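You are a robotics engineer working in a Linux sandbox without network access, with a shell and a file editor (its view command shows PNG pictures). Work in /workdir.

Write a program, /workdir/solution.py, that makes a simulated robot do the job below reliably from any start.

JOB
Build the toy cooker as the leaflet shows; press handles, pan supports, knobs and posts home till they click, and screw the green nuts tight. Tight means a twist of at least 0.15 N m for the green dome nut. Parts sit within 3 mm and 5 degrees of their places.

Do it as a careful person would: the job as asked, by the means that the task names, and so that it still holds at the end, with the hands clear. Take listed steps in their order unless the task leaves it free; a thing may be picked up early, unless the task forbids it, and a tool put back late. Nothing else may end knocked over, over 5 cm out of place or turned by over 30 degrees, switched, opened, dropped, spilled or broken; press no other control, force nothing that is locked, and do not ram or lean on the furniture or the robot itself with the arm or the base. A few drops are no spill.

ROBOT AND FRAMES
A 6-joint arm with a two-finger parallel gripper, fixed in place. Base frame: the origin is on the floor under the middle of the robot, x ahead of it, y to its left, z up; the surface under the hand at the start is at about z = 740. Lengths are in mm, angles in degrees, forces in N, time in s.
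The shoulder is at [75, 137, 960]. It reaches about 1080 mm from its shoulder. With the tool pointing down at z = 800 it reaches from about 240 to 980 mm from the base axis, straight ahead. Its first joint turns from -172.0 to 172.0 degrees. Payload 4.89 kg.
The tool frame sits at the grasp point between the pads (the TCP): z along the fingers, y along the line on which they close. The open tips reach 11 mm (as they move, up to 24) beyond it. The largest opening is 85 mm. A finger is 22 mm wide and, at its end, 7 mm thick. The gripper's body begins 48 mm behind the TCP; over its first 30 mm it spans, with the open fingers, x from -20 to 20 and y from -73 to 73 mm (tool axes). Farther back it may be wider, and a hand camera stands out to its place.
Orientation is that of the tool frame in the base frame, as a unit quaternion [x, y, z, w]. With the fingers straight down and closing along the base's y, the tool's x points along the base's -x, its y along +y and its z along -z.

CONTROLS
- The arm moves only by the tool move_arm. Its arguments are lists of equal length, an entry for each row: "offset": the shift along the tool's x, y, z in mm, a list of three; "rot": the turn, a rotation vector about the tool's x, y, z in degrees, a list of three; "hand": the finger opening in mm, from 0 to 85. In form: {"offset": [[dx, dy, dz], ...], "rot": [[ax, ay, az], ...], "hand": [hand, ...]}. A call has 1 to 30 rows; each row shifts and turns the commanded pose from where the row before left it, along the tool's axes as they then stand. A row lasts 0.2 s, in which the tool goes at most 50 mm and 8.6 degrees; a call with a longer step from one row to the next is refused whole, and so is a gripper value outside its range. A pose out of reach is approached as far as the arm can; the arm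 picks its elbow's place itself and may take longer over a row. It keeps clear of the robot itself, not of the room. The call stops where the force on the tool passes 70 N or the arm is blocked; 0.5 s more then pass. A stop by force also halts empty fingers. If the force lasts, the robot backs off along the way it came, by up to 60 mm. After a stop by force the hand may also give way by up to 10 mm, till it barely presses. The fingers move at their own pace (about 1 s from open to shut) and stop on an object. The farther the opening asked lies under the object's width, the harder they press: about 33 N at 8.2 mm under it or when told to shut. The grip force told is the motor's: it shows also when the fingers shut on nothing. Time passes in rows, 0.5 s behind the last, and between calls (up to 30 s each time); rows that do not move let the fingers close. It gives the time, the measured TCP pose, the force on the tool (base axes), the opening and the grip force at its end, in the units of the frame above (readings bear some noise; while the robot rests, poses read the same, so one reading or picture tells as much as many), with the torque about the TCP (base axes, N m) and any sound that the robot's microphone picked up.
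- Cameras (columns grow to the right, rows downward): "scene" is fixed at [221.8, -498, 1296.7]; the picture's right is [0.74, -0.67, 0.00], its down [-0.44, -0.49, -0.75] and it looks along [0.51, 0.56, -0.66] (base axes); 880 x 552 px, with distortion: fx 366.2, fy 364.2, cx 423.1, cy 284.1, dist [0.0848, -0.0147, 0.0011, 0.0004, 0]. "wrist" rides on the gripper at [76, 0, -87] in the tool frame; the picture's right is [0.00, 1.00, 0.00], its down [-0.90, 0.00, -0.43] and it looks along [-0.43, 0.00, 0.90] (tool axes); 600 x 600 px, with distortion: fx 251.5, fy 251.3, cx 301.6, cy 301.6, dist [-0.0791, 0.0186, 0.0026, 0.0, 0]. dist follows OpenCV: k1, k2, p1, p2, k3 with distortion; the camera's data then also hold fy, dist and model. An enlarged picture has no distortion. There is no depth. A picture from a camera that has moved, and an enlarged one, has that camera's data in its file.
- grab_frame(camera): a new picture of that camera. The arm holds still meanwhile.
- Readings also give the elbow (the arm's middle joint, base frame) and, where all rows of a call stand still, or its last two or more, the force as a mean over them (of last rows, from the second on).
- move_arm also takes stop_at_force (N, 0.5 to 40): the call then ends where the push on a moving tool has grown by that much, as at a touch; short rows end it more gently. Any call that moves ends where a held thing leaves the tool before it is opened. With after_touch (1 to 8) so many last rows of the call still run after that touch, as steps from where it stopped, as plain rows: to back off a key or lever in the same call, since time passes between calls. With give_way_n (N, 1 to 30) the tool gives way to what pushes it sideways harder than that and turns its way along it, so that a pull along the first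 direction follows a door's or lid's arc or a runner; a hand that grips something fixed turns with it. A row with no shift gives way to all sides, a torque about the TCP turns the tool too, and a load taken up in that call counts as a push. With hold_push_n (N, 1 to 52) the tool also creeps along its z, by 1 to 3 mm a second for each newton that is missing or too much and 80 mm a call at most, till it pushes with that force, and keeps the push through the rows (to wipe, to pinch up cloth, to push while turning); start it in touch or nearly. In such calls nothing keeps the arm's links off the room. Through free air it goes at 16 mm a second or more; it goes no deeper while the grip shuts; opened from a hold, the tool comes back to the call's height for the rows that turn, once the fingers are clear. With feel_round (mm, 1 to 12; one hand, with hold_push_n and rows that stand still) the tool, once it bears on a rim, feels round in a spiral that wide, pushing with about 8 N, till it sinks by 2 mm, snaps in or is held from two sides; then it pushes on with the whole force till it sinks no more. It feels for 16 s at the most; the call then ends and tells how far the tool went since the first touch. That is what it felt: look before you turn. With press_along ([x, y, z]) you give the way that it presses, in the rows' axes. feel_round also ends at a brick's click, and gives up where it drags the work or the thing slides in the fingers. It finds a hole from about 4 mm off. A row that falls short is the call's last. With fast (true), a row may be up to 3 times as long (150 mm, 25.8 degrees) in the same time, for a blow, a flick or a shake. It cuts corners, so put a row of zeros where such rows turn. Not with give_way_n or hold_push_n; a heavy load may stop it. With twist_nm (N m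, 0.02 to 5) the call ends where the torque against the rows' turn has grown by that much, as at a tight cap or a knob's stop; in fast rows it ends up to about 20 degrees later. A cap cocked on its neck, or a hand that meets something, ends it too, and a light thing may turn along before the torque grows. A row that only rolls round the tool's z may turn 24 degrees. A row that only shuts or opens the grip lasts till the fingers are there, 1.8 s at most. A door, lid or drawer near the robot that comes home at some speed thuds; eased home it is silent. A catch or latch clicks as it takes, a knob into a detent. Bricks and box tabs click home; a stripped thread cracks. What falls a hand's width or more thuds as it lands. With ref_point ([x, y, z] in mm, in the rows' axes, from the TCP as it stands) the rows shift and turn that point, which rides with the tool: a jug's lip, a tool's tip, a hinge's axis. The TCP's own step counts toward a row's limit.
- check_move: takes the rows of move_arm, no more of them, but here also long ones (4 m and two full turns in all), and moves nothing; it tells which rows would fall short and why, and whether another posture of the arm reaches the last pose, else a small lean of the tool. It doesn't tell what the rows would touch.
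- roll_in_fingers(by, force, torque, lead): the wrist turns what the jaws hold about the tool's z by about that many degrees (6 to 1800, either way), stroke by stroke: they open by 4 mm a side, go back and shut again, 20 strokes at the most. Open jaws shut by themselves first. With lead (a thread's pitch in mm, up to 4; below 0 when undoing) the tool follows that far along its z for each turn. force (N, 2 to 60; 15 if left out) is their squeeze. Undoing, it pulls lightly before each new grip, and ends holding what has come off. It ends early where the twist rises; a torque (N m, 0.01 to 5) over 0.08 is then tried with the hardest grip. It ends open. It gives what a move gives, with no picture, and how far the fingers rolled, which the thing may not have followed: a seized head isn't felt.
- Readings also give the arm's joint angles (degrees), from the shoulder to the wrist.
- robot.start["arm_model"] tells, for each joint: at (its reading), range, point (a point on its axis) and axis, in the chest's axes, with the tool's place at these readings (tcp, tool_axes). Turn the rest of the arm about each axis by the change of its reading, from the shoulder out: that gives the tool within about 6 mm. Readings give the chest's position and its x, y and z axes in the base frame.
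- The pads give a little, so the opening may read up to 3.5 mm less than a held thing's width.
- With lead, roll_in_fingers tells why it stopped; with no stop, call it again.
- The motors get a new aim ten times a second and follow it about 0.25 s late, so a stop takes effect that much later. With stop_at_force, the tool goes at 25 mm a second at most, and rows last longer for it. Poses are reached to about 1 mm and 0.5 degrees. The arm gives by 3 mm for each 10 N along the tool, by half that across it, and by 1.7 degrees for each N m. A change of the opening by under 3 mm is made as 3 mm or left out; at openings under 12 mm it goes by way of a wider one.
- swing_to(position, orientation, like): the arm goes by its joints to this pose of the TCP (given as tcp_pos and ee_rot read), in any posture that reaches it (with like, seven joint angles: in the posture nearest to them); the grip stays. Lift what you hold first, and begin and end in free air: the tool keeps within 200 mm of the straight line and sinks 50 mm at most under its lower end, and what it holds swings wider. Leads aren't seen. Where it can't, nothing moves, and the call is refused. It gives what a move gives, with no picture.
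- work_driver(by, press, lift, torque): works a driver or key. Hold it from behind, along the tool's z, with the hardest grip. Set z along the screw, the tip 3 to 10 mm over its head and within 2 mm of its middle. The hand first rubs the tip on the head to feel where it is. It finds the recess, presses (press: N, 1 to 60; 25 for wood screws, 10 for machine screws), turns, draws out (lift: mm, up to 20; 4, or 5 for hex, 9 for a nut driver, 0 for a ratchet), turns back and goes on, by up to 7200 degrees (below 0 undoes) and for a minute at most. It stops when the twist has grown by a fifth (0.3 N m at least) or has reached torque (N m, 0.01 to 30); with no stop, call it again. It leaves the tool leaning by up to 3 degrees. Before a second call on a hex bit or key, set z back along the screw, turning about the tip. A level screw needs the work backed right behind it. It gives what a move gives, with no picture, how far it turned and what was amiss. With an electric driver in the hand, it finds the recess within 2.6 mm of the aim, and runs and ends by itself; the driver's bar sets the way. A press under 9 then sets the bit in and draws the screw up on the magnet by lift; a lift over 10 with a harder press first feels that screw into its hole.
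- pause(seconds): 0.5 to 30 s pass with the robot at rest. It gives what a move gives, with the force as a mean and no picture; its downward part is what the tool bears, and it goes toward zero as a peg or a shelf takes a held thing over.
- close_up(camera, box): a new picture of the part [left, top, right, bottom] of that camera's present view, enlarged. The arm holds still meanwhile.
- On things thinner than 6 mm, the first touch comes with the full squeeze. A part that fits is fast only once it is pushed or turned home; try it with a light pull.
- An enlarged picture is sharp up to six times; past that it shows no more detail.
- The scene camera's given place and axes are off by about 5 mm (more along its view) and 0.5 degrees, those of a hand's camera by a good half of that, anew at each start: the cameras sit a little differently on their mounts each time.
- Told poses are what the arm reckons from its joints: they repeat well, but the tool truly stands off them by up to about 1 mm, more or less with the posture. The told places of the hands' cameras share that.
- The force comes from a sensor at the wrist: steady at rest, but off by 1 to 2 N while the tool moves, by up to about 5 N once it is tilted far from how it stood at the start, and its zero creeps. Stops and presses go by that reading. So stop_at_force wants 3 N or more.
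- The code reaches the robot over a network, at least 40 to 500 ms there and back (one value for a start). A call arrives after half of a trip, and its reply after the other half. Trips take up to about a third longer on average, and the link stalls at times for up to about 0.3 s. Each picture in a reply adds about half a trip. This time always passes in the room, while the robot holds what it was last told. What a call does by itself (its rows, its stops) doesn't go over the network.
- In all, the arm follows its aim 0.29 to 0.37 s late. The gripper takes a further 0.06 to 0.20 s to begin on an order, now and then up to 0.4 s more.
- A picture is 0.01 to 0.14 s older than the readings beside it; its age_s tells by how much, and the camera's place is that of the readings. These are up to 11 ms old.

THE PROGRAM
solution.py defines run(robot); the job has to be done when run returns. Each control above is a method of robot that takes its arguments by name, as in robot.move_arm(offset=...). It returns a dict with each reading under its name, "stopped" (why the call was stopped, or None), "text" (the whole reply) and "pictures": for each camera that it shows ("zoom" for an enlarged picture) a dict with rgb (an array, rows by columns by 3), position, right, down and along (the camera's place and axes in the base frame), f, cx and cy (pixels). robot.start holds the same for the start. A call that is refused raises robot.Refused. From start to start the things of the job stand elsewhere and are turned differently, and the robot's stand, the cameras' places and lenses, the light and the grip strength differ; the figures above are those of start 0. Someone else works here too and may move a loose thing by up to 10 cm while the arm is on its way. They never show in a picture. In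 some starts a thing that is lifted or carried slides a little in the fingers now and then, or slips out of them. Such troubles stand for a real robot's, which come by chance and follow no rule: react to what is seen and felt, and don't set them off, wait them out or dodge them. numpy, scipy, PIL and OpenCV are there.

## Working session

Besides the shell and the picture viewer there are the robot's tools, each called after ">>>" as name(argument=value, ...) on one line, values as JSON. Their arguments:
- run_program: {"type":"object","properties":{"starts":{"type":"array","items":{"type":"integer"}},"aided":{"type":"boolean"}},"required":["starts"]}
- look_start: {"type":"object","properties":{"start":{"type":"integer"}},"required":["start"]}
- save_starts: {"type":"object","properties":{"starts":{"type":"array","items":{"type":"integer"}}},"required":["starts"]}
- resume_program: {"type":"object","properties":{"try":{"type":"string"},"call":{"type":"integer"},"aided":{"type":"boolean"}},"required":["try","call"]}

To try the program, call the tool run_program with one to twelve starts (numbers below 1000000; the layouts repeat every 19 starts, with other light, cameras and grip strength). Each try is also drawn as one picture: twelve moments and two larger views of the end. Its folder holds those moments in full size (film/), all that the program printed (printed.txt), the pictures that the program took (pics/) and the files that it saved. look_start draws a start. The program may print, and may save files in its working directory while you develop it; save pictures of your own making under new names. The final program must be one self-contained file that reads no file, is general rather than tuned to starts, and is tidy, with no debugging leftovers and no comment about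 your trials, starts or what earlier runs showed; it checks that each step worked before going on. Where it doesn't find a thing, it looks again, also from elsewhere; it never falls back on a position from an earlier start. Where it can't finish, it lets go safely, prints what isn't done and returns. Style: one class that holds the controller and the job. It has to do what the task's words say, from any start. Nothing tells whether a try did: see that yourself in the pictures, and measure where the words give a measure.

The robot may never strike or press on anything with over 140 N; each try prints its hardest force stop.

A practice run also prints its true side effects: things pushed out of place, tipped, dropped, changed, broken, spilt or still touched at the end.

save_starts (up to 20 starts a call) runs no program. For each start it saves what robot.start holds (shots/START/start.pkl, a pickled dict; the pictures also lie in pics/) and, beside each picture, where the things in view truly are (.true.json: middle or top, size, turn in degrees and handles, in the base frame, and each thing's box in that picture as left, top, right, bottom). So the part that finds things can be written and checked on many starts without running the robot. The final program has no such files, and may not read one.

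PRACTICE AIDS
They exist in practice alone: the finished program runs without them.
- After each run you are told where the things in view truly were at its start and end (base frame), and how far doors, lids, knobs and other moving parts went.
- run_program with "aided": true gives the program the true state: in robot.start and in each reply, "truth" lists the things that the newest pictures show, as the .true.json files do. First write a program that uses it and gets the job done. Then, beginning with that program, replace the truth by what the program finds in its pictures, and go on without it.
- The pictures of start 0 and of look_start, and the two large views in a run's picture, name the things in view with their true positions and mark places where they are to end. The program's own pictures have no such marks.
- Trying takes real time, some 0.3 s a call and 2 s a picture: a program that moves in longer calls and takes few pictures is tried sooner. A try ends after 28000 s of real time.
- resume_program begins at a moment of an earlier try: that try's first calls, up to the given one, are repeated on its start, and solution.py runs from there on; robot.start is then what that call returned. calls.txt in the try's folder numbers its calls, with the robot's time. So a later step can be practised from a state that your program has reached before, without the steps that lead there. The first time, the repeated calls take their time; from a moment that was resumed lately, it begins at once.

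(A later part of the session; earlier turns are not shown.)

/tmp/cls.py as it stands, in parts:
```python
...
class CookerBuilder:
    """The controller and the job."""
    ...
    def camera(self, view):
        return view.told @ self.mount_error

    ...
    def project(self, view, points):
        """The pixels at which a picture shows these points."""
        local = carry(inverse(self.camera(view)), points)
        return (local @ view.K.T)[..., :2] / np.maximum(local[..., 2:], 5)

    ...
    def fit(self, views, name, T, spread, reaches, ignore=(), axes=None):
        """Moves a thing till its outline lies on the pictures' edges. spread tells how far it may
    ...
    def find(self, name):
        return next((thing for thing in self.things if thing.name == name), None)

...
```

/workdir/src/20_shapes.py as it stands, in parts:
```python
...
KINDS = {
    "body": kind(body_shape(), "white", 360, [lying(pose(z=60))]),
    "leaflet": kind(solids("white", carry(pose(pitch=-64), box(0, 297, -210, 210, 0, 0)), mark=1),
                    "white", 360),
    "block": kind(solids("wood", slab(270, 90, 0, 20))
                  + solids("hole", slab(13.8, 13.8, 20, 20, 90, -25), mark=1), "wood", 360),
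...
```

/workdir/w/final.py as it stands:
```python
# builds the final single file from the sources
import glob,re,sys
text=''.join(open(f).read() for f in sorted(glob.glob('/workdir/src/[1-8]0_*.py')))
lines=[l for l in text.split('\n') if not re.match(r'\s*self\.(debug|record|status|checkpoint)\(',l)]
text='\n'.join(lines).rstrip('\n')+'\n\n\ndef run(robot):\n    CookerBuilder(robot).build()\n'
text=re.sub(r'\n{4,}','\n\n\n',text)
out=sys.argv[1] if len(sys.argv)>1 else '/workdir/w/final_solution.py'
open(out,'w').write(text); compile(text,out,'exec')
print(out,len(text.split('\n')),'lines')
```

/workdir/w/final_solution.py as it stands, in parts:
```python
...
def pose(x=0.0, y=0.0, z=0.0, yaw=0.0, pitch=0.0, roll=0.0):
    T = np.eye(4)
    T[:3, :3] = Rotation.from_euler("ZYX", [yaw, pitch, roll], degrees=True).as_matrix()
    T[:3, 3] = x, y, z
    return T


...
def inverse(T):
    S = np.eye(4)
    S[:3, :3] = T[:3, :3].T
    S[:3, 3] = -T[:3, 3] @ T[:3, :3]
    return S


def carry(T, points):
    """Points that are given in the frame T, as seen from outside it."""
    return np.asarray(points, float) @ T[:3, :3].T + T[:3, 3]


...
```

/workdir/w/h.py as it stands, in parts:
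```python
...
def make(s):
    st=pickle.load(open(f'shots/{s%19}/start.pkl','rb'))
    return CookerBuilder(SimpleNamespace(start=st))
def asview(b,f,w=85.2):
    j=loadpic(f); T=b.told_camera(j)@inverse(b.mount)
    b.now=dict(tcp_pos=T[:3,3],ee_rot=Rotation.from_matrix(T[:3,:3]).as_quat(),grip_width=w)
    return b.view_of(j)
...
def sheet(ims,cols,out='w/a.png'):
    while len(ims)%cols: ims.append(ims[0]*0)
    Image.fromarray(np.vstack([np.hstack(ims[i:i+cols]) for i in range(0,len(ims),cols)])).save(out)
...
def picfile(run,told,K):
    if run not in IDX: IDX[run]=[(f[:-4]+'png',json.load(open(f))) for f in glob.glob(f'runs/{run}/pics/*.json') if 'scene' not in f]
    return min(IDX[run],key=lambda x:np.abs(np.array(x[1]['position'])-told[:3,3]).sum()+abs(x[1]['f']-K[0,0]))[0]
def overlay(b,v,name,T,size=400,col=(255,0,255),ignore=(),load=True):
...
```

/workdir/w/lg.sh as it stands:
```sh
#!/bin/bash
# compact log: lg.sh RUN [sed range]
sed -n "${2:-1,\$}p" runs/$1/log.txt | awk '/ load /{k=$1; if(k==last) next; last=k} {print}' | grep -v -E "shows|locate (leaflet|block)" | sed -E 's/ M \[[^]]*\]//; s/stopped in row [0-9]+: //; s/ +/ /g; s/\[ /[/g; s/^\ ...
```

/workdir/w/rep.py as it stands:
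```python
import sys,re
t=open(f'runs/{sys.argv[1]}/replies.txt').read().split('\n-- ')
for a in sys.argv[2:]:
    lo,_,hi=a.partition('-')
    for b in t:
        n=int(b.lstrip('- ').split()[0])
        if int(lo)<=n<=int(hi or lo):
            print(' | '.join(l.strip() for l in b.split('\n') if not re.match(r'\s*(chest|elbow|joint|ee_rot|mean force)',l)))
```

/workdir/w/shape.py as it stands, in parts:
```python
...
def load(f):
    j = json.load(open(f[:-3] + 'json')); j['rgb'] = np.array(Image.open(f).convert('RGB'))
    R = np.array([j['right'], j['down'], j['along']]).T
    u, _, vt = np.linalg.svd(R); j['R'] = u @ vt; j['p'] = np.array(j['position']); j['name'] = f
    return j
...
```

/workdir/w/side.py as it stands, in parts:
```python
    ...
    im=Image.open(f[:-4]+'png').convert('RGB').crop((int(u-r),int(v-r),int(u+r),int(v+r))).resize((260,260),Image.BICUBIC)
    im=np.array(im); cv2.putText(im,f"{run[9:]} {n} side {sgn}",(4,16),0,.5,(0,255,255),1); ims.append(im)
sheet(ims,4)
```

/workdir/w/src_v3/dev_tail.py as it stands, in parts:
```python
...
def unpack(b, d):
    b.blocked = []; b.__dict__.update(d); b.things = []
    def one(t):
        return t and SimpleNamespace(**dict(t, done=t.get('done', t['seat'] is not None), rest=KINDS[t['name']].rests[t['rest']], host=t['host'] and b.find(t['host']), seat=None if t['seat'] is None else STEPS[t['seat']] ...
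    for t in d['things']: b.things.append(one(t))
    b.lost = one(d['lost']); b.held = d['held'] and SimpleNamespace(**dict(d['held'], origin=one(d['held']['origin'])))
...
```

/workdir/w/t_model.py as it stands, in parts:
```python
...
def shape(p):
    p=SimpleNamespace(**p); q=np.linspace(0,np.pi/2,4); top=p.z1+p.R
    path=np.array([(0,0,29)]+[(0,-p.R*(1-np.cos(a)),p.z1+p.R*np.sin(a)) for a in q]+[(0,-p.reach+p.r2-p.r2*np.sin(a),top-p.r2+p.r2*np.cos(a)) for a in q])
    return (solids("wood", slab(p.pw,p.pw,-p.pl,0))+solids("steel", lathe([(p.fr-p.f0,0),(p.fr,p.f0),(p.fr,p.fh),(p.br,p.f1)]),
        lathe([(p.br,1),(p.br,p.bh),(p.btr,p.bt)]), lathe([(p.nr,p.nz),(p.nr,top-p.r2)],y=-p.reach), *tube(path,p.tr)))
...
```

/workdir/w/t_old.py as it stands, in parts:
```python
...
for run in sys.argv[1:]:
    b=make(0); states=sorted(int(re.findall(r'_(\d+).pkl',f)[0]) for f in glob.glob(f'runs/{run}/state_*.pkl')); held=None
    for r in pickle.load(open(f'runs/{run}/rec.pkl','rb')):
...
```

View /workdir/w/a.png

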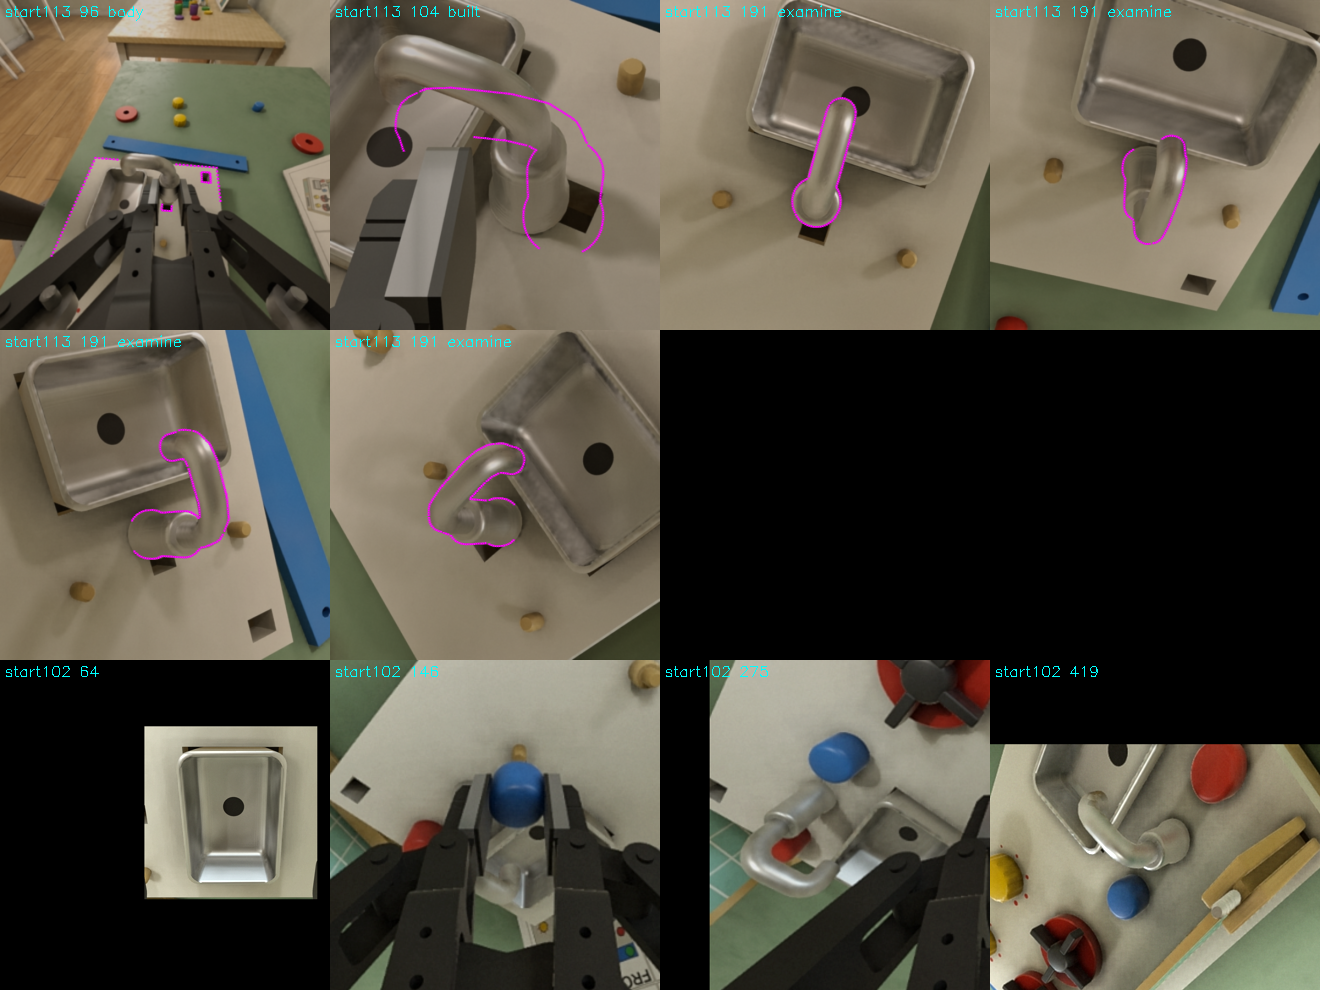

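```bash
cd /workdir && cat w/h.py | head -30; sed -n 1,25p w/pick.py; W=140 w/lg.sh 029_start102 '/===== 13/,$' | cut -c1-130 | grep -v " load \| above \| down "
```

```text
import sys,glob,json,pickle,time
from PIL import Image
for f in ('10_head','20_shapes'): exec(compile(open(f'src/{f}.py').read(),f,'exec'))
_src=''.join(open(f).read() for f in sorted(glob.glob('src/[3-8]0_*.py'))); open('/tmp/cls.py','w').write(_src); exec(compile(_src,'/tmp/cls.py','exec'))
_t=open('src/dev_tail.py').read(); exec(_t[_t.index('def pack'):_t.index('def checkpoint')])
np.set_printoptions(precision=2, suppress=True, linewidth=170)
def loadpic(f):
    j=json.load(open(f[:-3]+'json')); j['rgb']=np.array(Image.open(f).convert('RGB')); return j
def make(s):
    st=pickle.load(open(f'shots/{s%19}/start.pkl','rb'))
    return CookerBuilder(SimpleNamespace(start=st))
def asview(b,f,w=85.2):
    j=loadpic(f); T=b.told_camera(j)@inverse(b.mount)
    b.now=dict(tcp_pos=T[:3,3],ee_rot=Rotation.from_matrix(T[:3,:3]).as_quat(),grip_width=w)
    return b.view_of(j)
CookerBuilder.debug=lambda s,*a: print(*a)
CookerBuilder.record=lambda s,*a: None
NM={'toy cooker body':'body','toy sink':'sink','toy spout':'spout','toy hob ring':'ring','tiled back panel':'panel','blue top rail':'rail','red tap handle':'red handle','blue tap handle':'blue handle','toy pan support':'support','toy cooker knob':'knob','grooved post':'post','green dome nut':'nut'}
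def draw(b,v,things=None):
    im=np.clip(v.rgb,0,255).astype(np.uint8).copy()
    for t in (things or b.things):
        for s in KINDS[t.name].shape:
            c=carry(t.pose,s.corners)
            if (carry(inverse(b.camera(v)),c)[:,2]<5).any(): continue
            h=cv2.convexHull(np.round(b.project(v,c)*8).astype(np.int32)); cv2.polylines(im,[h],True,(255,0,255),1,cv2.LINE_AA,3)
    return im
def old_state(b,d):
    """loads a state of the first source version"""
    b.__dict__.update({k:v for k,v in d.items() if k not in('things','held')}); b.things=[]; b.held=None
    for t in d['things']:
# python3 w/pick.py size cols run:call ... : overlays of recorded fits
__name__='x'; exec(open('w/rec.py').read())
b=make(0); ims=[]; size=int(sys.argv[1])
for a in sys.argv[3:]:
    run,call=a.split(':')
    for r in records(run):
        if str(r['call']) in call.split(','):
          for v in restore(b,run,r):
            im=overlay(b,v,r['name'],r['after'],size,ignore=own(b,r),load=r['tag']!='load')
            cv2.putText(im,f"{run[4:]} {r['call']} {r['tag']}",(4,16),0,.5,(0,255,255),1); ims.append(im)
sheet(ims,int(sys.argv[2]))
372 ===== 13 rail
375 look rail [1.33 -0.29 0. 0. 0. -0.37] share 0.94 273 277
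379 grip rail lean 0 skew 0 off [-0.66 0. -0.54] width 34.0 force 27.5 [-0.4, -1.1, 0.6]
384 body [0.03 0.16 -0.02 0. 0. -0.01] share 0.99
389 gauged off [0.89 6.45 17.9 -0.13 -0.21 0. ] F [0.1, -0.9, 0.1] w 34.0 clicks 8 
402 further off [-0.24 0.23 -0.08 0.14 0.23 -0.08] F [-0.4, -1.5, 1.7] w 34.0 clicks 8 the force on
402 pressed off [-0.24 0.23 -0.08 0.14 0.23 -0.08] F [-0.4, -1.5, 1.7] w 34.0 clicks 8 the force on
405 sits rail [0.25 0.44 0.26] share 0.92 278 286
405 ===== 14 nut
408 look nut [2.43 -0.05 0. 0. 0. -0.34] share 1.00 190 190
412 grip nut lean 0 skew 0 off [0.16 -0. -0.84] width 25.2 force 25.8 [0.2, -1.3, -0.7]
417 body [-0.12 -0.45 0.23 0. 0. -0.08] share 0.88
422 gauged off [-5.65 -3.5 8.06 -0.12 -0.1 0. ] F [-0.4, -0.8, 2.5] w 25.2 clicks 8 
435 pushed off [0.72 -0.39 6. -0.09 -0.39 -0. ] F [0.0, -1.4, 0.6] w 25.2 clicks 8 
435 pressed off [0.72 -0.39 6. -0.09 -0.39 -0. ] F [0.0, -1.4, 0.6] w 25.2 clicks 8 
440 rolled {'stopped': None, 'tcp_pos': [567.3, -301.7, 928.2], 'grip_width': 38.3} [':', '1050.0', 'strokes:', '7']
442 rolled {'stopped': None, 'tcp_pos': [566.5, -301.4, 926.9], 'grip_width': 38.3} [':', '1050.0', 'strokes:', '7']
445 rolled {'stopped': 'the twist at the wrist rose to the torque asked for', 'tcp_pos': [566.7, -301.3, 931.2], 'grip_width': 38.
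447 sits nut [0.69 -0.87 1.54] share 0.99 184 186
447 ===== 15 nut
450 look nut [0.07 -1.89 0. 0. 0. 0.34] share 0.92 172 188
454 grip nut lean 0 skew 0 off [0.01 -0. 0.16] width 25.2 force 27.7 [-0.5, -2.0, -0.1]
459 body [0.04 0.98 -0.17 0. 0. 0.17] share 0.29
465 locate body [0.43, 0.19] [([605.1, -153.5], 105.5, 0.73, 871), ([601.8, -153.4], -74.5, 0.36, -1160), ([605.1, -153.5], 105.5,
468 body [-0.1 0.73 -0.03 0. 0. -0.05] share 0.43
473 gauged off [-6.29 -1.92 7.96 -0. -0.13 -0.19] F [-0.1, -1.6, 2.7] w 25.2 clicks 8 
486 pushed off [0.86 -1.25 5.9 -0.23 -0.11 0.06] F [1.5, -3.3, 1.8] w 25.2 clicks 8 
486 pressed off [0.86 -1.25 5.9 -0.23 -0.11 0.06] F [1.5, -3.3, 1.8] w 25.2 clicks 8 
489 rolled {'stopped': None, 'tcp_pos': [494.9, -47.2, 929.1], 'grip_width': 38.3} [':', '1050.0', 'strokes:', '7']
494 rolled {'stopped': None, 'tcp_pos': [495.2, -47.0, 927.7], 'grip_width': 38.3} [':', '1050.0', 'strokes:', '7']
496 rolled {'stopped': 'the twist at the wrist rose to the torque asked for', 'tcp_pos': [494.3, -47.1, 929.4], 'grip_width': 38.9
498 sits nut [1.04 -1.8 2.16] share 1.00 188 188
498 ===== 16
```

```bash
cd /workdir && cat > w/sp.py <<'E'
# python3 w/sp.py run... : where the spout stands in the pictures after it was seated (worth at the seat / at the offset)
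exec(open('w/h.py').read())
import os,re
CookerBuilder.debug=lambda s,*a: None
b=make(0)
for run in sys.argv[1:]:
    st=sorted(glob.glob(f'runs/{run}/state_*.pkl'),key=lambda f:int(re.findall(r'(\d+)\.pkl',f)[0]))
    if not st: continue
    try: unpack(b,pickle.load(open(st[-1],'rb')))
    except Exception as e: print(run,'state?'); continue
    b.held=None; body=b.find('body'); sp=b.find('spout')
    if not sp or sp.seat is None: print(run,'no spout'); continue
    fs=sorted((f for f in glob.glob(f'runs/{run}/pics/*.png') if 'scene' not in f and os.path.exists(f[:-3]+'json')),key=lambda f:int(os.path.basename(f).split('_')[0]))
    out=[]; mount=b.mount
    for f in fs[::-1]:
        j=json.load(open(f[:-3]+'json')); d=sp.pose[:3,3]+[0,0,25]-j['position']; z=d@j['along']
        if z<20 or z>330: continue
        u,v=j['cx']+j['f']*(d@j['right'])/z,j['cy']+j['f']*(d@j['down'])/z
        if not(40<u<560 and 40<v<480): continue
        b.mounts=[mount]*200; view=asview(b,f,30)
        fits=[b.fit([view],'spout',body.pose@pose(-85+dx,25+dy),[1,1,1,1,1,1],(3,1.5),[sp]) for dx,dy in((0,0),(3.2,-11.7))]
        if max(x.points for x in fits)<25: continue
        out.append(f"{os.path.basename(f).split('_')[0]}:{fits[0].share:.1f}/{fits[1].share:.1f}")
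        if len(out)>=int(os.environ.get('N',3)): break
    print(run,' '.join(out),flush=True)
E
N=14 python3 w/sp.py 029_start102; python3 w/sp.py $(ls runs | grep -E "^0(18|19|20|21|29)_") 2>&1 | paste - - | cut -c1-150
```

```text
029_start102 518:0.3/0.5 468:0.3/0.3 419:0.4/0.4 414:0.5/0.2 331:0.6/0.3 275:0.2/0.3 146:0.6/0.6 145:0.0/0.4 118:0.4/0.4 104:0.9/0.5 098:0.4/0.4 097:0.3/0.4 052:0.1/0.1 051:0.2/0.1
018_start22 506:0.8/0.5 478:0.7/0.2 466:0.8/0.3	018_start24 495:1.0/0.5 471:0.3/0.3 459:0.7/0.5
018_start25 458:0.9/0.4 446:0.8/0.4 437:0.8/0.2	018_start26 772:0.6/0.3 770:0.9/0.3 758:0.8/0.2
018_start28 439:0.6/0.4 425:0.8/0.5 416:0.7/0.5	018_start29 561:0.7/0.5 559:0.6/0.3 492:0.9/0.2
018_start30 505:0.9/0.3 465:0.9/0.5 463:0.8/0.5	018_start31 476:0.7/0.5 464:0.8/0.5 447:0.3/0.1
018_start32 449:0.6/0.2 415:0.6/0.6 409:0.7/0.4	018_start33 486:0.8/0.2 473:0.8/0.4 458:0.5/0.3
018_start34 785:0.8/0.2 772:0.8/0.3 764:0.5/0.3	018_start35 no spout
019_start39 538:0.7/0.4 499:0.4/0.6 493:0.7/0.7	019_start40 475:0.9/0.3 433:0.8/0.2 420:0.9/0.4
019_start41 520:0.6/0.2 479:0.7/0.3 466:0.9/0.3	019_start42 467:0.8/0.3 466:0.5/0.3 460:0.7/0.3
019_start43 571:0.6/0.2 570:0.5/0.2 565:0.7/0.2	019_start45 496:0.6/0.3 457:0.9/0.3 411:0.7/0.4
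019_start46 482:0.8/0.0 454:0.7/0.2 448:0.6/0.3	019_start48 569:0.8/0.3 556:0.9/0.5 550:0.6/0.2
019_start51 763:0.6/0.5 758:0.7/0.3 757:0.7/0.3	019_start54 no spout
019_start55 509:0.6/0.4 466:0.8/0.3 452:0.8/0.4	019_start56 516:0.6/0.5 481:0.7/0.2 454:0.8/0.4
020_start57 543:0.7/0.3 502:0.3/0.1 454:0.6/0.3	020_start61 486:0.5/0.2 454:0.8/0.5 448:0.8/0.3
020_start62 524:0.6/0.6 505:0.2/0.1 497:0.3/0.4	020_start63 495:0.8/0.2 482:0.5/0.4 476:0.3/0.4
020_start65 519:0.8/0.0 511:0.8/0.0 483:0.8/0.3	020_start66 527:0.4/0.3 515:0.8/0.6 508:0.8/0.3
020_start68 503:0.6/0.2 490:0.9/0.5 484:0.8/0.2	020_start69 497:0.6/0.4 460:0.8/0.0 446:0.9/0.3
020_start70 498:0.5/0.2 450:0.8/0.4 444:0.7/0.2	020_start71 555:0.9/0.6 528:0.4/0.4 516:0.9/0.3
020_start73 450:0.8/0.0 443:0.8/0.2 431:0.7/0.3	020_start75 566:0.6/0.4 521:0.9/0.3 494:0.9/0.3
021_start76 622:0.8/0.2 585:0.8/0.5 542:0.8/0.5	021_start77 626:0.8/0.5 600:0.0/0.3 593:0.6/0.4
021_start78 474:0.6/0.3 436:0.8/0.3 422:0.8/0.5	021_start80 497:0.8/0.3 463:0.6/0.4 458:0.4/0.2
021_start84 540:0.9/0.4 484:0.9/0.4 478:0.8/0.2	021_start87 572:0.8/0.3 543:0.9/0.4 537:0.9/0.4
021_start90 447:0.6/0.4 433:0.9/0.5 428:0.9/0.2	021_start92 no spout
029_start101 463:0.4/0.3 451:0.9/0.5 447:0.8/0.3	029_start102 518:0.3/0.5 468:0.3/0.3 419:0.4/0.4
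029_start103 535:0.9/0.0 507:0.9/0.4 503:0.8/0.3	029_start104 505:0.9/0.4 476:0.8/0.3 463:0.9/0.6
029_start105 541:0.6/0.2 528:1.0/0.4 524:0.9/0.4	029_start106 574:0.3/0.2 547:0.6/0.4 543:0.7/0.4
029_start107 634:0.7/0.5 593:0.2/0.2 580:0.4/0.5	029_start108 465:0.7/0.4 424:0.8/0.4 418:0.8/0.3
029_start109 475:0.9/0.4 463:1.0/0.5 458:0.8/0.1	029_start110 494:0.9/0.1 466:0.8/0.4 462:0.8/0.4
029_start111 621:0.9/0.3 603:0.7/0.2 595:0.9/0.0	029_start112 485:0.8/0.3 446:0.9/0.2 433:0.9/0.4
```

```bash
cd /workdir && cat > w/_v.py <<'E'
exec(open('w/h.py').read())
import os
ims=[]
def add(run,n,p,r=60):
    f=glob.glob(f'runs/{run}/pics/{n:03d}_*.json')[0]; j=json.load(open(f)); d=np.array(p,float)-j['position']; z=d@j['along']
    u,v=j['cx']+j['f']*(d@j['right'])/z,j['cy']+j['f']*(d@j['down'])/z; r=r*j['f']/z
    im=np.array(Image.open(f[:-4]+'png').convert('RGB').crop((int(u-r),int(v-r),int(u+r),int(v+r))).resize((250,250),Image.BICUBIC))
    cv2.putText(im,f"{run[9:]} {n}",(4,16),0,.5,(0,255,255),1); ims.append(im)
for n in (104,331,414,419,421,424,468,518,520,522): add('029_start102',n,(607,-242,815))
sheet(ims,5)
E
python3 w/_v.py; grep -n "grab_frame\|close_up" runs/029_start102/calls.txt | sed -n '55,140p' | awk '{printf "%s ", $1}' | cut -c1-600; python3 - <<'E'
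import glob,json,os
for n in (414,419,421,424,468,518,520,522):
    j=json.load(open(glob.glob(f'/workdir/runs/029_start102/pics/{n:03d}_*.json')[0])); print(n,[round(x) for x in j['position']],{k:v for k,v in j.items() if k in('time','age_s')})
E
```

```text
277:277 285:285 286:286 299:299 309:309 317:317 318:318 324:324 334:334 342:342 343:343 350:350 360:360 365:365 367:367 370:370 372:372 375:375 383:383 384:384 391:391 401:401 405:405 408:408 416:416 417:417 424:424 447:447 450:450 458:458 459:459 461:461 463:463 465:465 467:467 468:468 475:475 498:498 
414 [555, -199, 1143] {'age_s': 0.051}
419 [585, -373, 1064] {'age_s': 0.025}
421 [389, -243, 1100] {'age_s': 0.032}
424 [453, 58, 907] {'age_s': 0.025}
468 [512, -249, 1045] {'age_s': 0.048}
518 [438, -97, 1086] {'age_s': 0.046}
520 [509, 28, 1086] {'age_s': 0.029}
522 [428, -8, 1045] {'age_s': 0.045}
```

View /workdir/w/a.png

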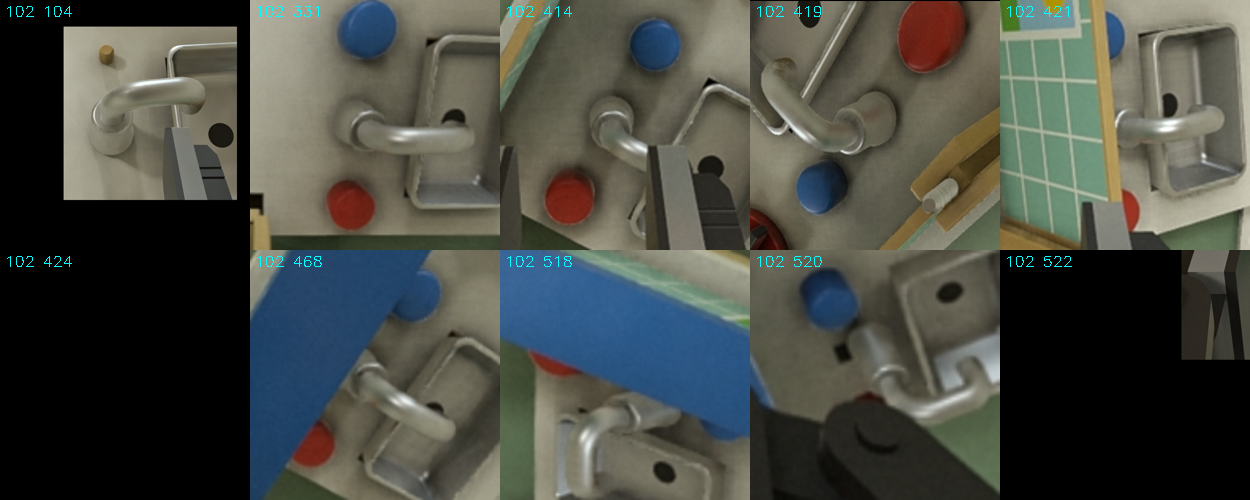

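```bash
cd /workdir && cat > w/_v.py <<'E'
exec(open('w/h.py').read())
import os
CookerBuilder.debug=lambda s,*a: None
b=make(0); run='029_start102'; unpack(b,pickle.load(open(f'runs/{run}/state_405.pkl','rb'))); b.held=None
body=b.find('body'); sp=b.find('spout'); ims=[]; mount=b.mount
for f in sorted(glob.glob(f'runs/{run}/pics/*.png')):
    n=int(os.path.basename(f).split('_')[0])
    if not 425<=n<=520 or 'scene' in f: continue
    b.mounts=[mount]*200; v=asview(b,f,30); c=carry(sp.pose,[0,-15,35]); loc=carry(inverse(b.camera(v)),c)
    uv=b.project(v,c)
    if loc[2]<20 or not(np.all(uv>10) and np.all(uv<590)): continue
    r=45*v.K[0,0]/loc[2]; s=220/(2*r)
    im=cv2.warpAffine(np.clip(v.rgb,0,255).astype(np.uint8),np.array([[s,0,110-s*uv[0]],[0,s,110-s*uv[1]]]),(220,220),flags=cv2.INTER_CUBIC)
    for sd in KINDS['spout'].shape[1:]:
        h=cv2.convexHull(np.round(((b.project(v,carry(sp.pose,sd.corners))-uv)*s+110)*8).astype(np.int32)); cv2.polylines(im,[h],True,(255,0,255),1,cv2.LINE_AA,3)
    cv2.putText(im,f"{n}",(4,16),0,.5,(0,255,255),1); ims.append(im)
sheet(ims,5)
E
python3 w/_v.py; python3 w/rep.py 029_start102 440-446 | cut -c1-260
```

```text
440 roll_in_fingers {'by': 1800, 'force': 20, 'torque': 0.25, 'lead': 1.0} | time: 951.6 | tcp_pos: [567.3, -301.7, 928.2] | wrist_force: [0.2, -1.4, -1.2] | wrist_torque: [0.21, 0.03, -0.01] | grip_width: 38.3 | gripper_force: 0.1 | fingers rolled: 1050.0 | s
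441 move_arm {'offset': [-0.5, -0.2, -2.7], 'rot': 24, 'hand': 39.8, 'stop_at_force': 10} | time: 957.1 | tcp_pos: [567.4, -302.3, 930.8] | wrist_force: [0.7, -1.1, 0.1] | wrist_torque: [0.16, 0.1, -0.01] | grip_width: 38.3 | gripper_force: 0.1
442 roll_in_fingers {'by': 1800, 'force': 20, 'torque': 0.25, 'lead': 1.0} | time: 1022.7 | tcp_pos: [566.5, -301.4, 926.9] | wrist_force: [-0.5, -1.7, -0.2] | wrist_torque: [0.24, -0.06, -0.01] | grip_width: 38.3 | gripper_force: 0.1 | fingers rolled: 1050.0 
443 move_arm {'offset': [-0.3, 0.4, -4.0], 'rot': 24, 'hand': 39.8, 'stop_at_force': 10} | time: 1028.2 | tcp_pos: [566.5, -301.4, 931.3] | wrist_force: [0.4, -1.2, -0.5] | wrist_torque: [0.17, 0.04, -0.01] | grip_width: 38.3 | gripper_force: 0.0
444 move_arm {'offset': [-0.4, -0.2, 0.3], 'rot': 3, 'hand': 39.8} | time: 1029.5 | tcp_pos: [566.6, -301.5, 931.3] | wrist_force: [0.1, -0.7, -0.9] | wrist_torque: [0.1, 0.01, -0.02] | grip_width: 38.3 | gripper_force: 0.1
445 roll_in_fingers {'by': 1800, 'force': 20, 'torque': 0.25, 'lead': 1.0} | time: 1055.7 | tcp_pos: [566.7, -301.3, 931.2] | wrist_force: [0.1, -2.1, -0.7] | wrist_torque: [0.3, 0.02, -0.02] | grip_width: 38.3 | gripper_force: 0.0 | fingers rolled: 151.0 | st
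446 move_arm {'offset': [-0.1, -0.1, -55.0], 'rot': 7, 'hand': 39.8} | time: 1057.8 | tcp_pos: [566.5, -301.0, 985.9] | wrist_force: [0.2, -1.6, -0.5] | wrist_torque: [0.23, 0.04, -0.02] | grip_width: 38.3 | gripper_force: 0.0
```

View /workdir/w/a.png

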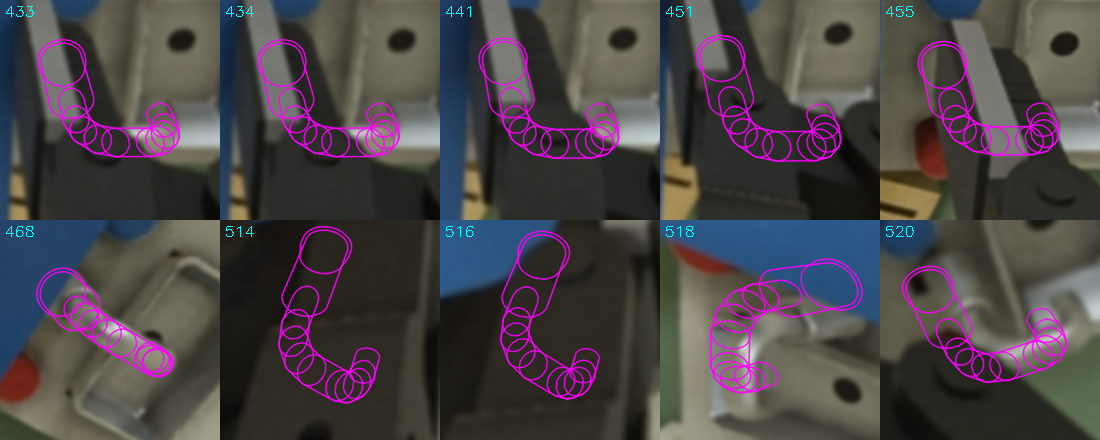

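```bash
cd /workdir; printf 'def run(robot):\n    robot.pause(seconds=0.5)\n' > solution.py
```

```text
(no output)
```

>>> resume_program(try="029_start102", call=439)

```text
start 102: the program ran to its end; ended at 888 s after 1 calls; force stops 0; side effects: none; picture: runs/031_start102/film.png
truly, at the start (base frame, mm): toy cooker body middle [607.0, -154.0, 779.0], turned 106.0 degrees; toy sink middle [642.0, 300.0, 756.0], turned 14.0 degrees; toy spout middle [856.0, -390.0, 748.0], turned -65.0 degrees; toy hob ring middle [442.0, 134.0, 745.0], turned 26.0 degrees; toy hob ring middle [523.0, 242.0, 745.0], turned -105.0 degrees; tiled back panel middle [515.0, -369.0, 788.0], turned -3.0 degrees; blue top rail middle [550.0, 60.0, 745.0], turned 1.0 degrees; red tap handle middle [409.0, -622.0, 749.0], turned 24.0 degrees; blue tap handle middle [691.0, 148.0, 749.0], turned -77.0 degrees; toy pan support middle [713.0, -477.0, 746.0], turned -61.0 degrees; toy cooker knob middle [415.0, -32.0, 749.0], turned 88.0 degrees; grooved post middle [513.0, -418.0, 807.0], turned -93.0 degrees; green dome nut middle [523.0, -498.0, 752.0], turned -45.0 degrees; toy pan support middle [706.0, -586.0, 746.0], turned 53.0 degrees; toy cooker knob middle [601.0, 169.0, 749.0], turned 102.0 degrees; grooved post middle [423.0, -414.0, 807.0], turned -93.0 degrees
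truly, at the end (base frame, mm): toy cooker body middle [606.0, -153.0, 779.0], turned 106.0 degrees; toy sink middle [663.0, -226.0, 798.0], turned -74.0 degrees; toy spout middle [630.0, -231.0, 823.0], turned 108.0 degrees; toy hob ring middle [585.0, -125.0, 805.0], turned -61.0 degrees; toy hob ring middle [566.0, -53.0, 805.0], turned -166.0 degrees; tiled back panel middle [532.0, -174.0, 844.0], turned -74.0 degrees; blue top rail middle [531.0, -174.0, 895.0], turned -74.0 degrees; red tap handle middle [617.0, -283.0, 809.0], turned 160.0 degrees; blue tap handle middle [594.0, -201.0, 809.0], turned -106.0 degrees; toy pan support middle [586.0, -125.0, 817.0], turned -74.0 degrees; toy cooker knob middle [657.0, -105.0, 809.0], turned 89.0 degrees; grooved post middle [567.0, -302.0, 846.0], turned -75.0 degrees; green dome nut middle [567.0, -302.0, 919.0], turned -30.0 degrees; toy pan support middle [565.0, -53.0, 817.0], turned 106.0 degrees; toy cooker knob middle [637.0, -33.0, 809.0], turned 89.0 degrees; grooved post middle [495.0, -48.0, 846.0], turned -74.0 degrees
```

```bash
cd /workdir && cat solution.py && python3 w/final.py && python3 w/rep.py 029_start102 385-439 | grep -v "close_up\|grab_frame" | sed -E "s/'rot': [0-9]+, //; s/'hand': [0-9.]+//; s/\| grip_width.*gripper_force: [0-9.]+//; s/'press_along': \[[^]]*\]//; s/wrist_torque: \[[^]]*\]//; s/move_arm//; s/the force on the tool changed by as much as was asked.*//" | cut -c1-190 | awk 'NR<=48'
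```

```text
def run(robot):
    robot.pause(seconds=0.5)
/workdir/w/final_solution.py 1980 lines
385  {'offset': [0.1, 7.1, 0.9], } | time: 798.0 | tcp_pos: [532.3, -154.0, 955.1] | wrist_force: [-0.7, -0.9, -0.8] |  
386  {'offset': [-0.0, 0.0, 0.4], , 'stop_at_force': 10} | time: 799.5 | tcp_pos: [532.3, -154.0, 955.1] | wrist_force: [-0.9, -0.9, -0.9] |  
387  {'offset': [-0.2, 0.0, 36.0], , 'stop_at_force': 5} | time: 801.8 | tcp_pos: [532.5, -154.3, 933.5] | wrist_force: [0.5, -0.9, 0.6] |   | stopped in row 8: 
388  {'offset': [0.0, 0.0, 0.0], , 'hold_push_n': 6, } | time: 803.7 | tcp_pos: [532.2, -154.1, 933.5] | wrist_force: [-0.5, -0.6, 7.2] |  
389  {'offset': [0.0, 0.0, 0.0], , 'hold_push_n': 2, } | time: 805.4 | tcp_pos: [532.2, -154.0, 933.5] | wrist_force: [0.1, -0.9, 0.1] |  
390  {'offset': [0.0, -0.0, -12.0], } | time: 806.7 | tcp_pos: [532.1, -153.7, 945.2] | wrist_force: [-0.4, -0.9, -1.1] |  
392  {'offset': [0.1, -6.4, 9.0], , 'stop_at_force': 10} | time: 808.7 | tcp_pos: [526.0, -155.1, 936.3] | wrist_force: [-0.5, -1.2, -0.3] |  
393  {'offset': [-0.3, -0.1, -0.1], } | time: 810.0 | tcp_pos: [526.0, -155.1, 936.3] | wrist_force: [-0.4, -1.2, -0.5] |  
394  {'offset': [-0.3, -0.1, -0.1], } | time: 811.3 | tcp_pos: [526.0, -155.1, 936.3] | wrist_force: [-0.5, -1.2, -0.5] |  
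395  {'offset': [-0.3, -0.1, -0.1], } | time: 812.6 | tcp_pos: [526.1, -156.3, 936.1] | wrist_force: [0.1, -1.8, -0.4] |  
396  {'offset': [0.4, 0.0, -0.2], } | time: 814.0 | tcp_pos: [525.2, -155.6, 936.8] | wrist_force: [-0.3, -0.9, -0.7] |  
397  {'offset': [-0.1, 0.4, 0.2], } | time: 815.2 | tcp_pos: [526.6, -155.4, 936.6] | wrist_force: [-0.1, -0.9, -0.6] |  
398  {'offset': [0.0, -0.4, 0.1], } | time: 816.5 | tcp_pos: [525.9, -156.2, 936.5] | wrist_force: [-0.5, -0.9, -0.1] |  
399  {'offset': [0.3, 0.1, -0.0], } | time: 817.9 | tcp_pos: [525.3, -155.6, 936.2] | wrist_force: [0.1, -1.3, -1.4] |  
400  {'offset': [-0.0, 0.0, 9.0], , 'stop_at_force': 4} | time: 820.2 | tcp_pos: [525.7, -155.0, 927.3] | wrist_force: [-0.7, -0.9, -0.2] |  
402  {'offset': [-0.0, 0.0, 14.7], , 'stop_at_force': 6} | time: 822.1 | tcp_pos: [526.1, -155.4, 915.5] | wrist_force: [-0.4, -1.5, 1.7] |   | stopped in row 5: 
403  {'offset': [0.0, 0.0, 0.0], } | time: 824.0 | tcp_pos: [526.1, -155.4, 915.5] | wrist_force: [-0.3, -1.5, 0.8] |  
404  {'offset': [0.1, -0.0, -55.0], } | time: 826.1 | tcp_pos: [526.0, -155.2, 970.7] | wrist_force: [-0.6, -0.9, 0.1] |  
406  {'offset': [-310.6, -132.3, 16.6], } | time: 830.2 | tcp_pos: [521.3, -498.6, 952.4] | wrist_force: [0.6, -0.1, 0.1] |  
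407  {'offset': [0.0, 0.0, 130.5], , 'stop_at_force': 10} | time: 837.5 | tcp_pos: [521.2, -498.7, 821.6] | wrist_force: [0.9, -1.0, 0.0] |  
409  {'offset': [-1.3, 2.1, 0.0], } | time: 839.2 | tcp_pos: [523.6, -499.3, 821.3] | wrist_force: [0.4, -1.1, -0.9] |  
410  {'offset': [0.0, 0.0, 55.0], , 'stop_at_force': 8} | time: 842.5 | tcp_pos: [523.5, -499.2, 766.4] | wrist_force: [0.1, -1.6, -0.8] |  
411  {'offset': [0.0, 0.0, 0.0], } | time: 844.8 | tcp_pos: [523.5, -499.2, 766.5] | wrist_force: [0.1, -1.4, -0.8] |  
412  {'offset': [0.0, 0.0, 0.0], } | time: 846.0 | tcp_pos: [523.5, -499.2, 766.5] | wrist_force: [0.2, -1.3, -0.7] |  
413  {'offset': [0.0, 0.0, -30.0], , 'stop_at_force': 10} | time: 849.2 | tcp_pos: [523.5, -498.7, 795.9] | wrist_force: [-0.2, -1.4, 0.0] |  
414  {'offset': [132.8, 154.1, -167.2], } | time: 852.3 | tcp_pos: [566.3, -302.3, 963.9] | wrist_force: [-0.7, -1.3, -0.1] |  
415  {'offset': [0.0, 0.0, 6.1], , 'stop_at_force': 10} | time: 853.8 | tcp_pos: [566.2, -302.4, 957.7] | wrist_force: [0.3, -0.8, -0.4] |  
418  {'offset': [0.2, -6.5, 0.6], } | time: 856.1 | tcp_pos: [562.3, -306.2, 956.8] | wrist_force: [-0.6, -0.8, 0.4] |  
419  {'offset': [0.0, 0.0, 1.3], , 'stop_at_force': 10} | time: 857.6 | tcp_pos: [562.2, -306.2, 955.9] | wrist_force: [-0.3, -1.7, 0.3] |  
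420  {'offset': [0.1, 0.0, 36.0], , 'stop_at_force': 5} | time: 859.7 | tcp_pos: [562.0, -306.5, 934.5] | wrist_force: [-0.1, -1.0, 0.4] |   | stopped in row 7: 
421  {'offset': [0.0, 0.0, 0.0], , 'hold_push_n': 6, } | time: 861.6 | tcp_pos: [562.2, -306.6, 934.5] | wrist_force: [-1.2, -0.2, 6.6] |  
422  {'offset': [0.0, 0.0, 0.0], , 'hold_push_n': 2, } | time: 863.4 | tcp_pos: [562.2, -306.6, 934.5] | wrist_force: [-0.4, -0.8, 2.5] |  
423  {'offset': [-0.1, -0.0, -12.0], } | time: 864.7 | tcp_pos: [562.1, -306.6, 945.5] | wrist_force: [-0.1, -1.4, -0.5] |  
425  {'offset': [0.3, 6.7, 8.0], , 'stop_at_force': 10} | time: 866.7 | tcp_pos: [566.1, -301.8, 937.4] | wrist_force: [0.4, -1.3, -1.6] |  
426  {'offset': [-0.2, 0.3, -0.7], } | time: 868.0 | tcp_pos: [567.4, -301.5, 938.2] | wrist_force: [-0.3, -0.8, -0.3] |  
427  {'offset': [0.3, -0.4, -0.2], } | time: 869.3 | tcp_pos: [566.8, -302.4, 938.0] | wrist_force: [0.1, -1.4, -0.2] |  
428  {'offset': [0.4, 0.3, -0.3], } | time: 870.6 | tcp_pos: [566.5, -301.0, 939.1] | wrist_force: [-0.4, -1.6, -0.4] |  
429  {'offset': [-0.3, -0.2, 0.4], } | time: 872.0 | tcp_pos: [566.0, -301.9, 937.9] | wrist_force: [-0.1, -0.7, -0.5] |  
430  {'offset': [-0.2, 0.4, -0.4], } | time: 873.3 | tcp_pos: [567.4, -301.6, 939.0] | wrist_force: [-0.2, -0.5, -0.1] |  
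431  {'offset': [0.3, -0.3, 0.3], } | time: 874.6 | tcp_pos: [566.3, -301.0, 937.9] | wrist_force: [0.3, -0.8, -0.5] |  
432  {'offset': [-0.4, -0.1, -0.4], } | time: 875.9 | tcp_pos: [566.6, -301.9, 938.8] | wrist_force: [0.4, -1.3, -0.8] |  
433  {'offset': [0.1, 0.0, 13.2], , 'stop_at_force': 4} | time: 877.4 | tcp_pos: [567.2, -301.9, 932.5] | wrist_force: [0.1, -0.1, 0.6] |   | stopped in row 4: 
434  {'offset': [0.0, 0.0, 0.0], , 'hold_push_n': 8, } | time: 879.3 | tcp_pos: [567.3, -301.9, 932.5] | wrist_force: [-1.0, 0.3, 7.3] |  
435  {'offset': [0.0, 0.0, 0.0], , 'hold_push_n': 2, } | time: 881.0 | tcp_pos: [567.3, -301.8, 932.5] | wrist_force: [0.0, -1.4, 0.6] |  
436  {'offset': [0.0, 0.0, 0.0], } | time: 882.9 | tcp_pos: [567.3, -301.7, 931.5] | wrist_force: [0.2, -1.5, 0.8] |  
437  {'offset': [0.1, -0.7, 0.6], , 'stop_at_force': 10} | time: 884.5 | tcp_pos: [566.0, -302.2, 931.5] | wrist_force: [0.3, -1.3, -0.6] |  
438  {'offset': [-0.3, 0.4, 0.4], } | time: 885.8 | tcp_pos: [566.8, -302.8, 930.6] | wrist_force: [0.3, -0.9, -0.2] |  
439  {'offset': [0.3, 0.3, -0.2], } | time: 887.1 | tcp_pos: [566.6, -301.4, 930.8] | wrist_force: [0.7, -0.3, 0.0] |  
```

>>> resume_program(try="029_start102", call=405)

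```text
start 102: the program ran to its end; ended at 827 s after 1 calls; force stops 0; side effects: none; picture: runs/032_start102/film.png
truly, at the start (base frame, mm): toy cooker body middle [607.0, -154.0, 779.0], turned 106.0 degrees; toy sink middle [642.0, 300.0, 756.0], turned 14.0 degrees; toy spout middle [856.0, -390.0, 748.0], turned -65.0 degrees; toy hob ring middle [442.0, 134.0, 745.0], turned 26.0 degrees; toy hob ring middle [523.0, 242.0, 745.0], turned -105.0 degrees; tiled back panel middle [515.0, -369.0, 788.0], turned -3.0 degrees; blue top rail middle [550.0, 60.0, 745.0], turned 1.0 degrees; red tap handle middle [409.0, -622.0, 749.0], turned 24.0 degrees; blue tap handle middle [691.0, 148.0, 749.0], turned -77.0 degrees; toy pan support middle [713.0, -477.0, 746.0], turned -61.0 degrees; toy cooker knob middle [415.0, -32.0, 749.0], turned 88.0 degrees; grooved post middle [513.0, -418.0, 807.0], turned -93.0 degrees; green dome nut middle [523.0, -498.0, 752.0], turned -45.0 degrees; toy pan support middle [706.0, -586.0, 746.0], turned 53.0 degrees; toy cooker knob middle [601.0, 169.0, 749.0], turned 102.0 degrees; grooved post middle [423.0, -414.0, 807.0], turned -93.0 degrees
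truly, at the end (base frame, mm): toy cooker body middle [607.0, -154.0, 779.0], turned 106.0 degrees; toy sink middle [664.0, -227.0, 798.0], turned -74.0 degrees; toy spout middle [621.0, -237.0, 822.0], turned 108.0 degrees; toy hob ring middle [586.0, -125.0, 805.0], turned -62.0 degrees; toy hob ring middle [566.0, -53.0, 805.0], turned -166.0 degrees; tiled back panel middle [532.0, -175.0, 844.0], turned -74.0 degrees; blue top rail middle [532.0, -175.0, 895.0], turned -74.0 degrees; red tap handle middle [618.0, -284.0, 809.0], turned 160.0 degrees; blue tap handle middle [594.0, -201.0, 809.0], turned -106.0 degrees; toy pan support middle [586.0, -125.0, 817.0], turned -74.0 degrees; toy cooker knob middle [658.0, -105.0, 809.0], turned 89.0 degrees; grooved post middle [568.0, -302.0, 846.0], turned -74.0 degrees; green dome nut middle [523.0, -498.0, 752.0], turned -45.0 degrees; toy pan support middle [566.0, -53.0, 817.0], turned 106.0 degrees; toy cooker knob middle [637.0, -33.0, 809.0], turned 89.0 degrees; grooved post middle [496.0, -48.0, 846.0], turned -74.0 degrees
```

```bash
cd /workdir
W=130 w/lg.sh 030_start115 '/^\[87 /,/===== 2 /' | grep -v " shows \| examine \| seek " | head -26; python3 w/rep.py 030_start115 115-124 | sed -E "s/\| grip_width.*gripper_force: [0-9.]+//; s/wrist_torque: \[[^]]*\]//; s/move_arm//" | cut -c1-250 | grep -v close_up; grep -h -B1 -A12 "arm was stopped" runs/030_start115/log.txt | head -0; grep -n "stopped in row" runs/030_start115/replies.txt | grep -v "as much as was asked" | cut -c1-260 | head
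```

```text
87 DROPPED carry spout [636.76 -241.92 907.05]
88 SETBACK dropped
102 locate body [0.76, 0.28] [([660.9, 29.9], 60.5, 0.77, 820), ([660.9, 29.9], 60.5, 0.75, 805), ([660.9, 29.9], -119.5, 0.33, -4
114 found spout [716.36 -279.66 755.45] rest 1 tilt 48.1 z 7.8 share 0.61 None False
116 look spout [0.12 0.22 -0.27 -0.06 -0.29 -0.26] share 0.59 70 274
120 SETBACK the arm was stopped
135 locate body [0.75, 0.28] [([661.0, 29.9], 60.6, 0.74, 839), ([661.0, 29.9], 60.6, 0.72, 827), ([661.0, 30.0], -119.4, 0.39, -4
138 look spout [-1.25 4.14 -4.24 0.04 0.17 0.16] share 0.51 30 272
141 SETBACK the arm was stopped
156 locate body [0.79, 0.28] [([660.9, 30.0], 60.5, 0.75, 918), ([661.0, 30.0], 60.5, 0.75, 916), ([661.0, 30.1], -119.5, 0.36, -3
158 look spout [-4.08 3.61 -3.03 -0.34 -1.66 -1.52] share 0.72 168 334
162 grip spout lean 28 skew 36 off [0.26 0. -0.21] width 7.9 force 4.1 [1.4, -0.5, 17.6]
164 SETBACK the spout did not come between the fingers as meant
178 locate body [0.73, 0.28] [([661.0, 29.7], 60.5, 0.71, 742), ([661.0, 29.7], 60.5, 0.69, 722), ([661.1, 29.7], -119.5, 0.31, -5
189 found spout [702.9 -258.01 751.96] rest 1 tilt 2.7 z 0.0 share 0.65 None False
191 look spout [0.61 1.15 -0. -0. 0. -0.03] share 0.58 163 317
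195 grip spout lean -21 skew 36 off [-0.39 0. 0.45] width 21.6 force 30.8 [0.0, 1.4, 1.7]
199 load spout [0.2 0.8 3.5 1.6 -1.9 4.6] 0.52 73 307
201 laid -2.19 the force on the tool changed by as much as was asked; the commanded pose now lies on the row's line, as far along 
207 look spout [-3.68 -1.92 -0. 0. 0. -1.88] share 0.64 92 254
211 grip spout lean 45 skew 0.0 off [0.45 0. -0.22] width 18.8 force 27.6 [0.7, 2.2, 2.9]
215 load spout [0.1 -0.2 -0.7 -0.3 1.2 0.3] 0.71 105 173
216 body [0.16 0.49 0.22 0. 0. 0.03] share 0.72
224 above off [-0.51 0.28 18.93 0.07 0.45 0.14] F [1.7, 3.4, 2.0] w 18.8 clicks 0 
225 down off [-0.28 0.27 -0.22 0.08 0.26 0.21] F [1.8, 2.8, 3.1] w 18.8 clicks 0 the force on
225 pressed off [-0.28 0.27 -0.22 0.08 0.26 0.21] F [1.8, 2.8, 3.1] w 18.8 clicks 0 the force on
115  {'offset': [14.6, 25.9, 41.5], 'rot': 9, 'hand': 54.70529516611373} | time: 329.3 | tcp_pos: [720.2, -308.4, 822.7] | wrist_force: [-0.3, 0.8, 0.8] |  
117  {'offset': [0.1, -0.3, 0.2], 'rot': 2, 'hand': 54.70529516611373} | time: 331.9 | tcp_pos: [719.5, -307.6, 823.0] | wrist_force: [0.1, 0.2, 1.6] |  
118  {'offset': [0.0, 0.0, 55.0], 'rot': 4, 'hand': 54.70529516611373, 'stop_at_force': 8} | time: 335.5 | tcp_pos: [708.7, -290.3, 772.4] | wrist_force: [0.2, 0.4, 1.4] |  
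119  {'offset': [-1.4, 0.1, -1.0], 'rot': 3, 'hand': 54.70529516611373} | time: 337.0 | tcp_pos: [708.1, -292.6, 772.7] | wrist_force: [-0.1, 0.7, 1.4] |  
120  {'offset': [0.0, 0.0, 0.0], 'rot': 4, 'hand': 10.0} | time: 339.9 | tcp_pos: [708.9, -295.1, 779.5] | wrist_force: [-0.8, 0.5, 4.8] |   | stopped in row 4: the held thing left the tool; the commanded pose is now the measured one
121  {'offset': [0.0, 0.0, 0.0], 'rot': 4, 'hand': 24.0} | time: 341.9 | tcp_pos: [708.9, -295.2, 778.1] | wrist_force: [-0.2, 1.0, 1.4] |  
122  {'offset': [21.6, -57.0, -148.8], 'rot': 11, 'hand': 24.0} | time: 345.0 | tcp_pos: [708.9, -294.7, 939.1] | wrist_force: [0.0, 1.0, 0.8] |  
123  {'offset': [-4.6, -142.7, -133.9], 'rot': 30, 'hand': 85.0} | time: 352.0 | tcp_pos: [540.6, -398.3, 1069.5] | wrist_force: [0.4, 1.2, 0.4] |  
124  {'offset': [0.0, 0.0, 0.0], 'rot': 3, 'hand': 85.0} | time: 353.6 | tcp_pos: [540.7, -398.2, 1069.4] | wrist_force: [0.0, 1.2, 0.7] |  
1220:stopped in row 4: the held thing left the tool; the commanded pose is now the measured one
1428:stopped in row 4: the held thing left the tool; the commanded pose is now the measured one
```

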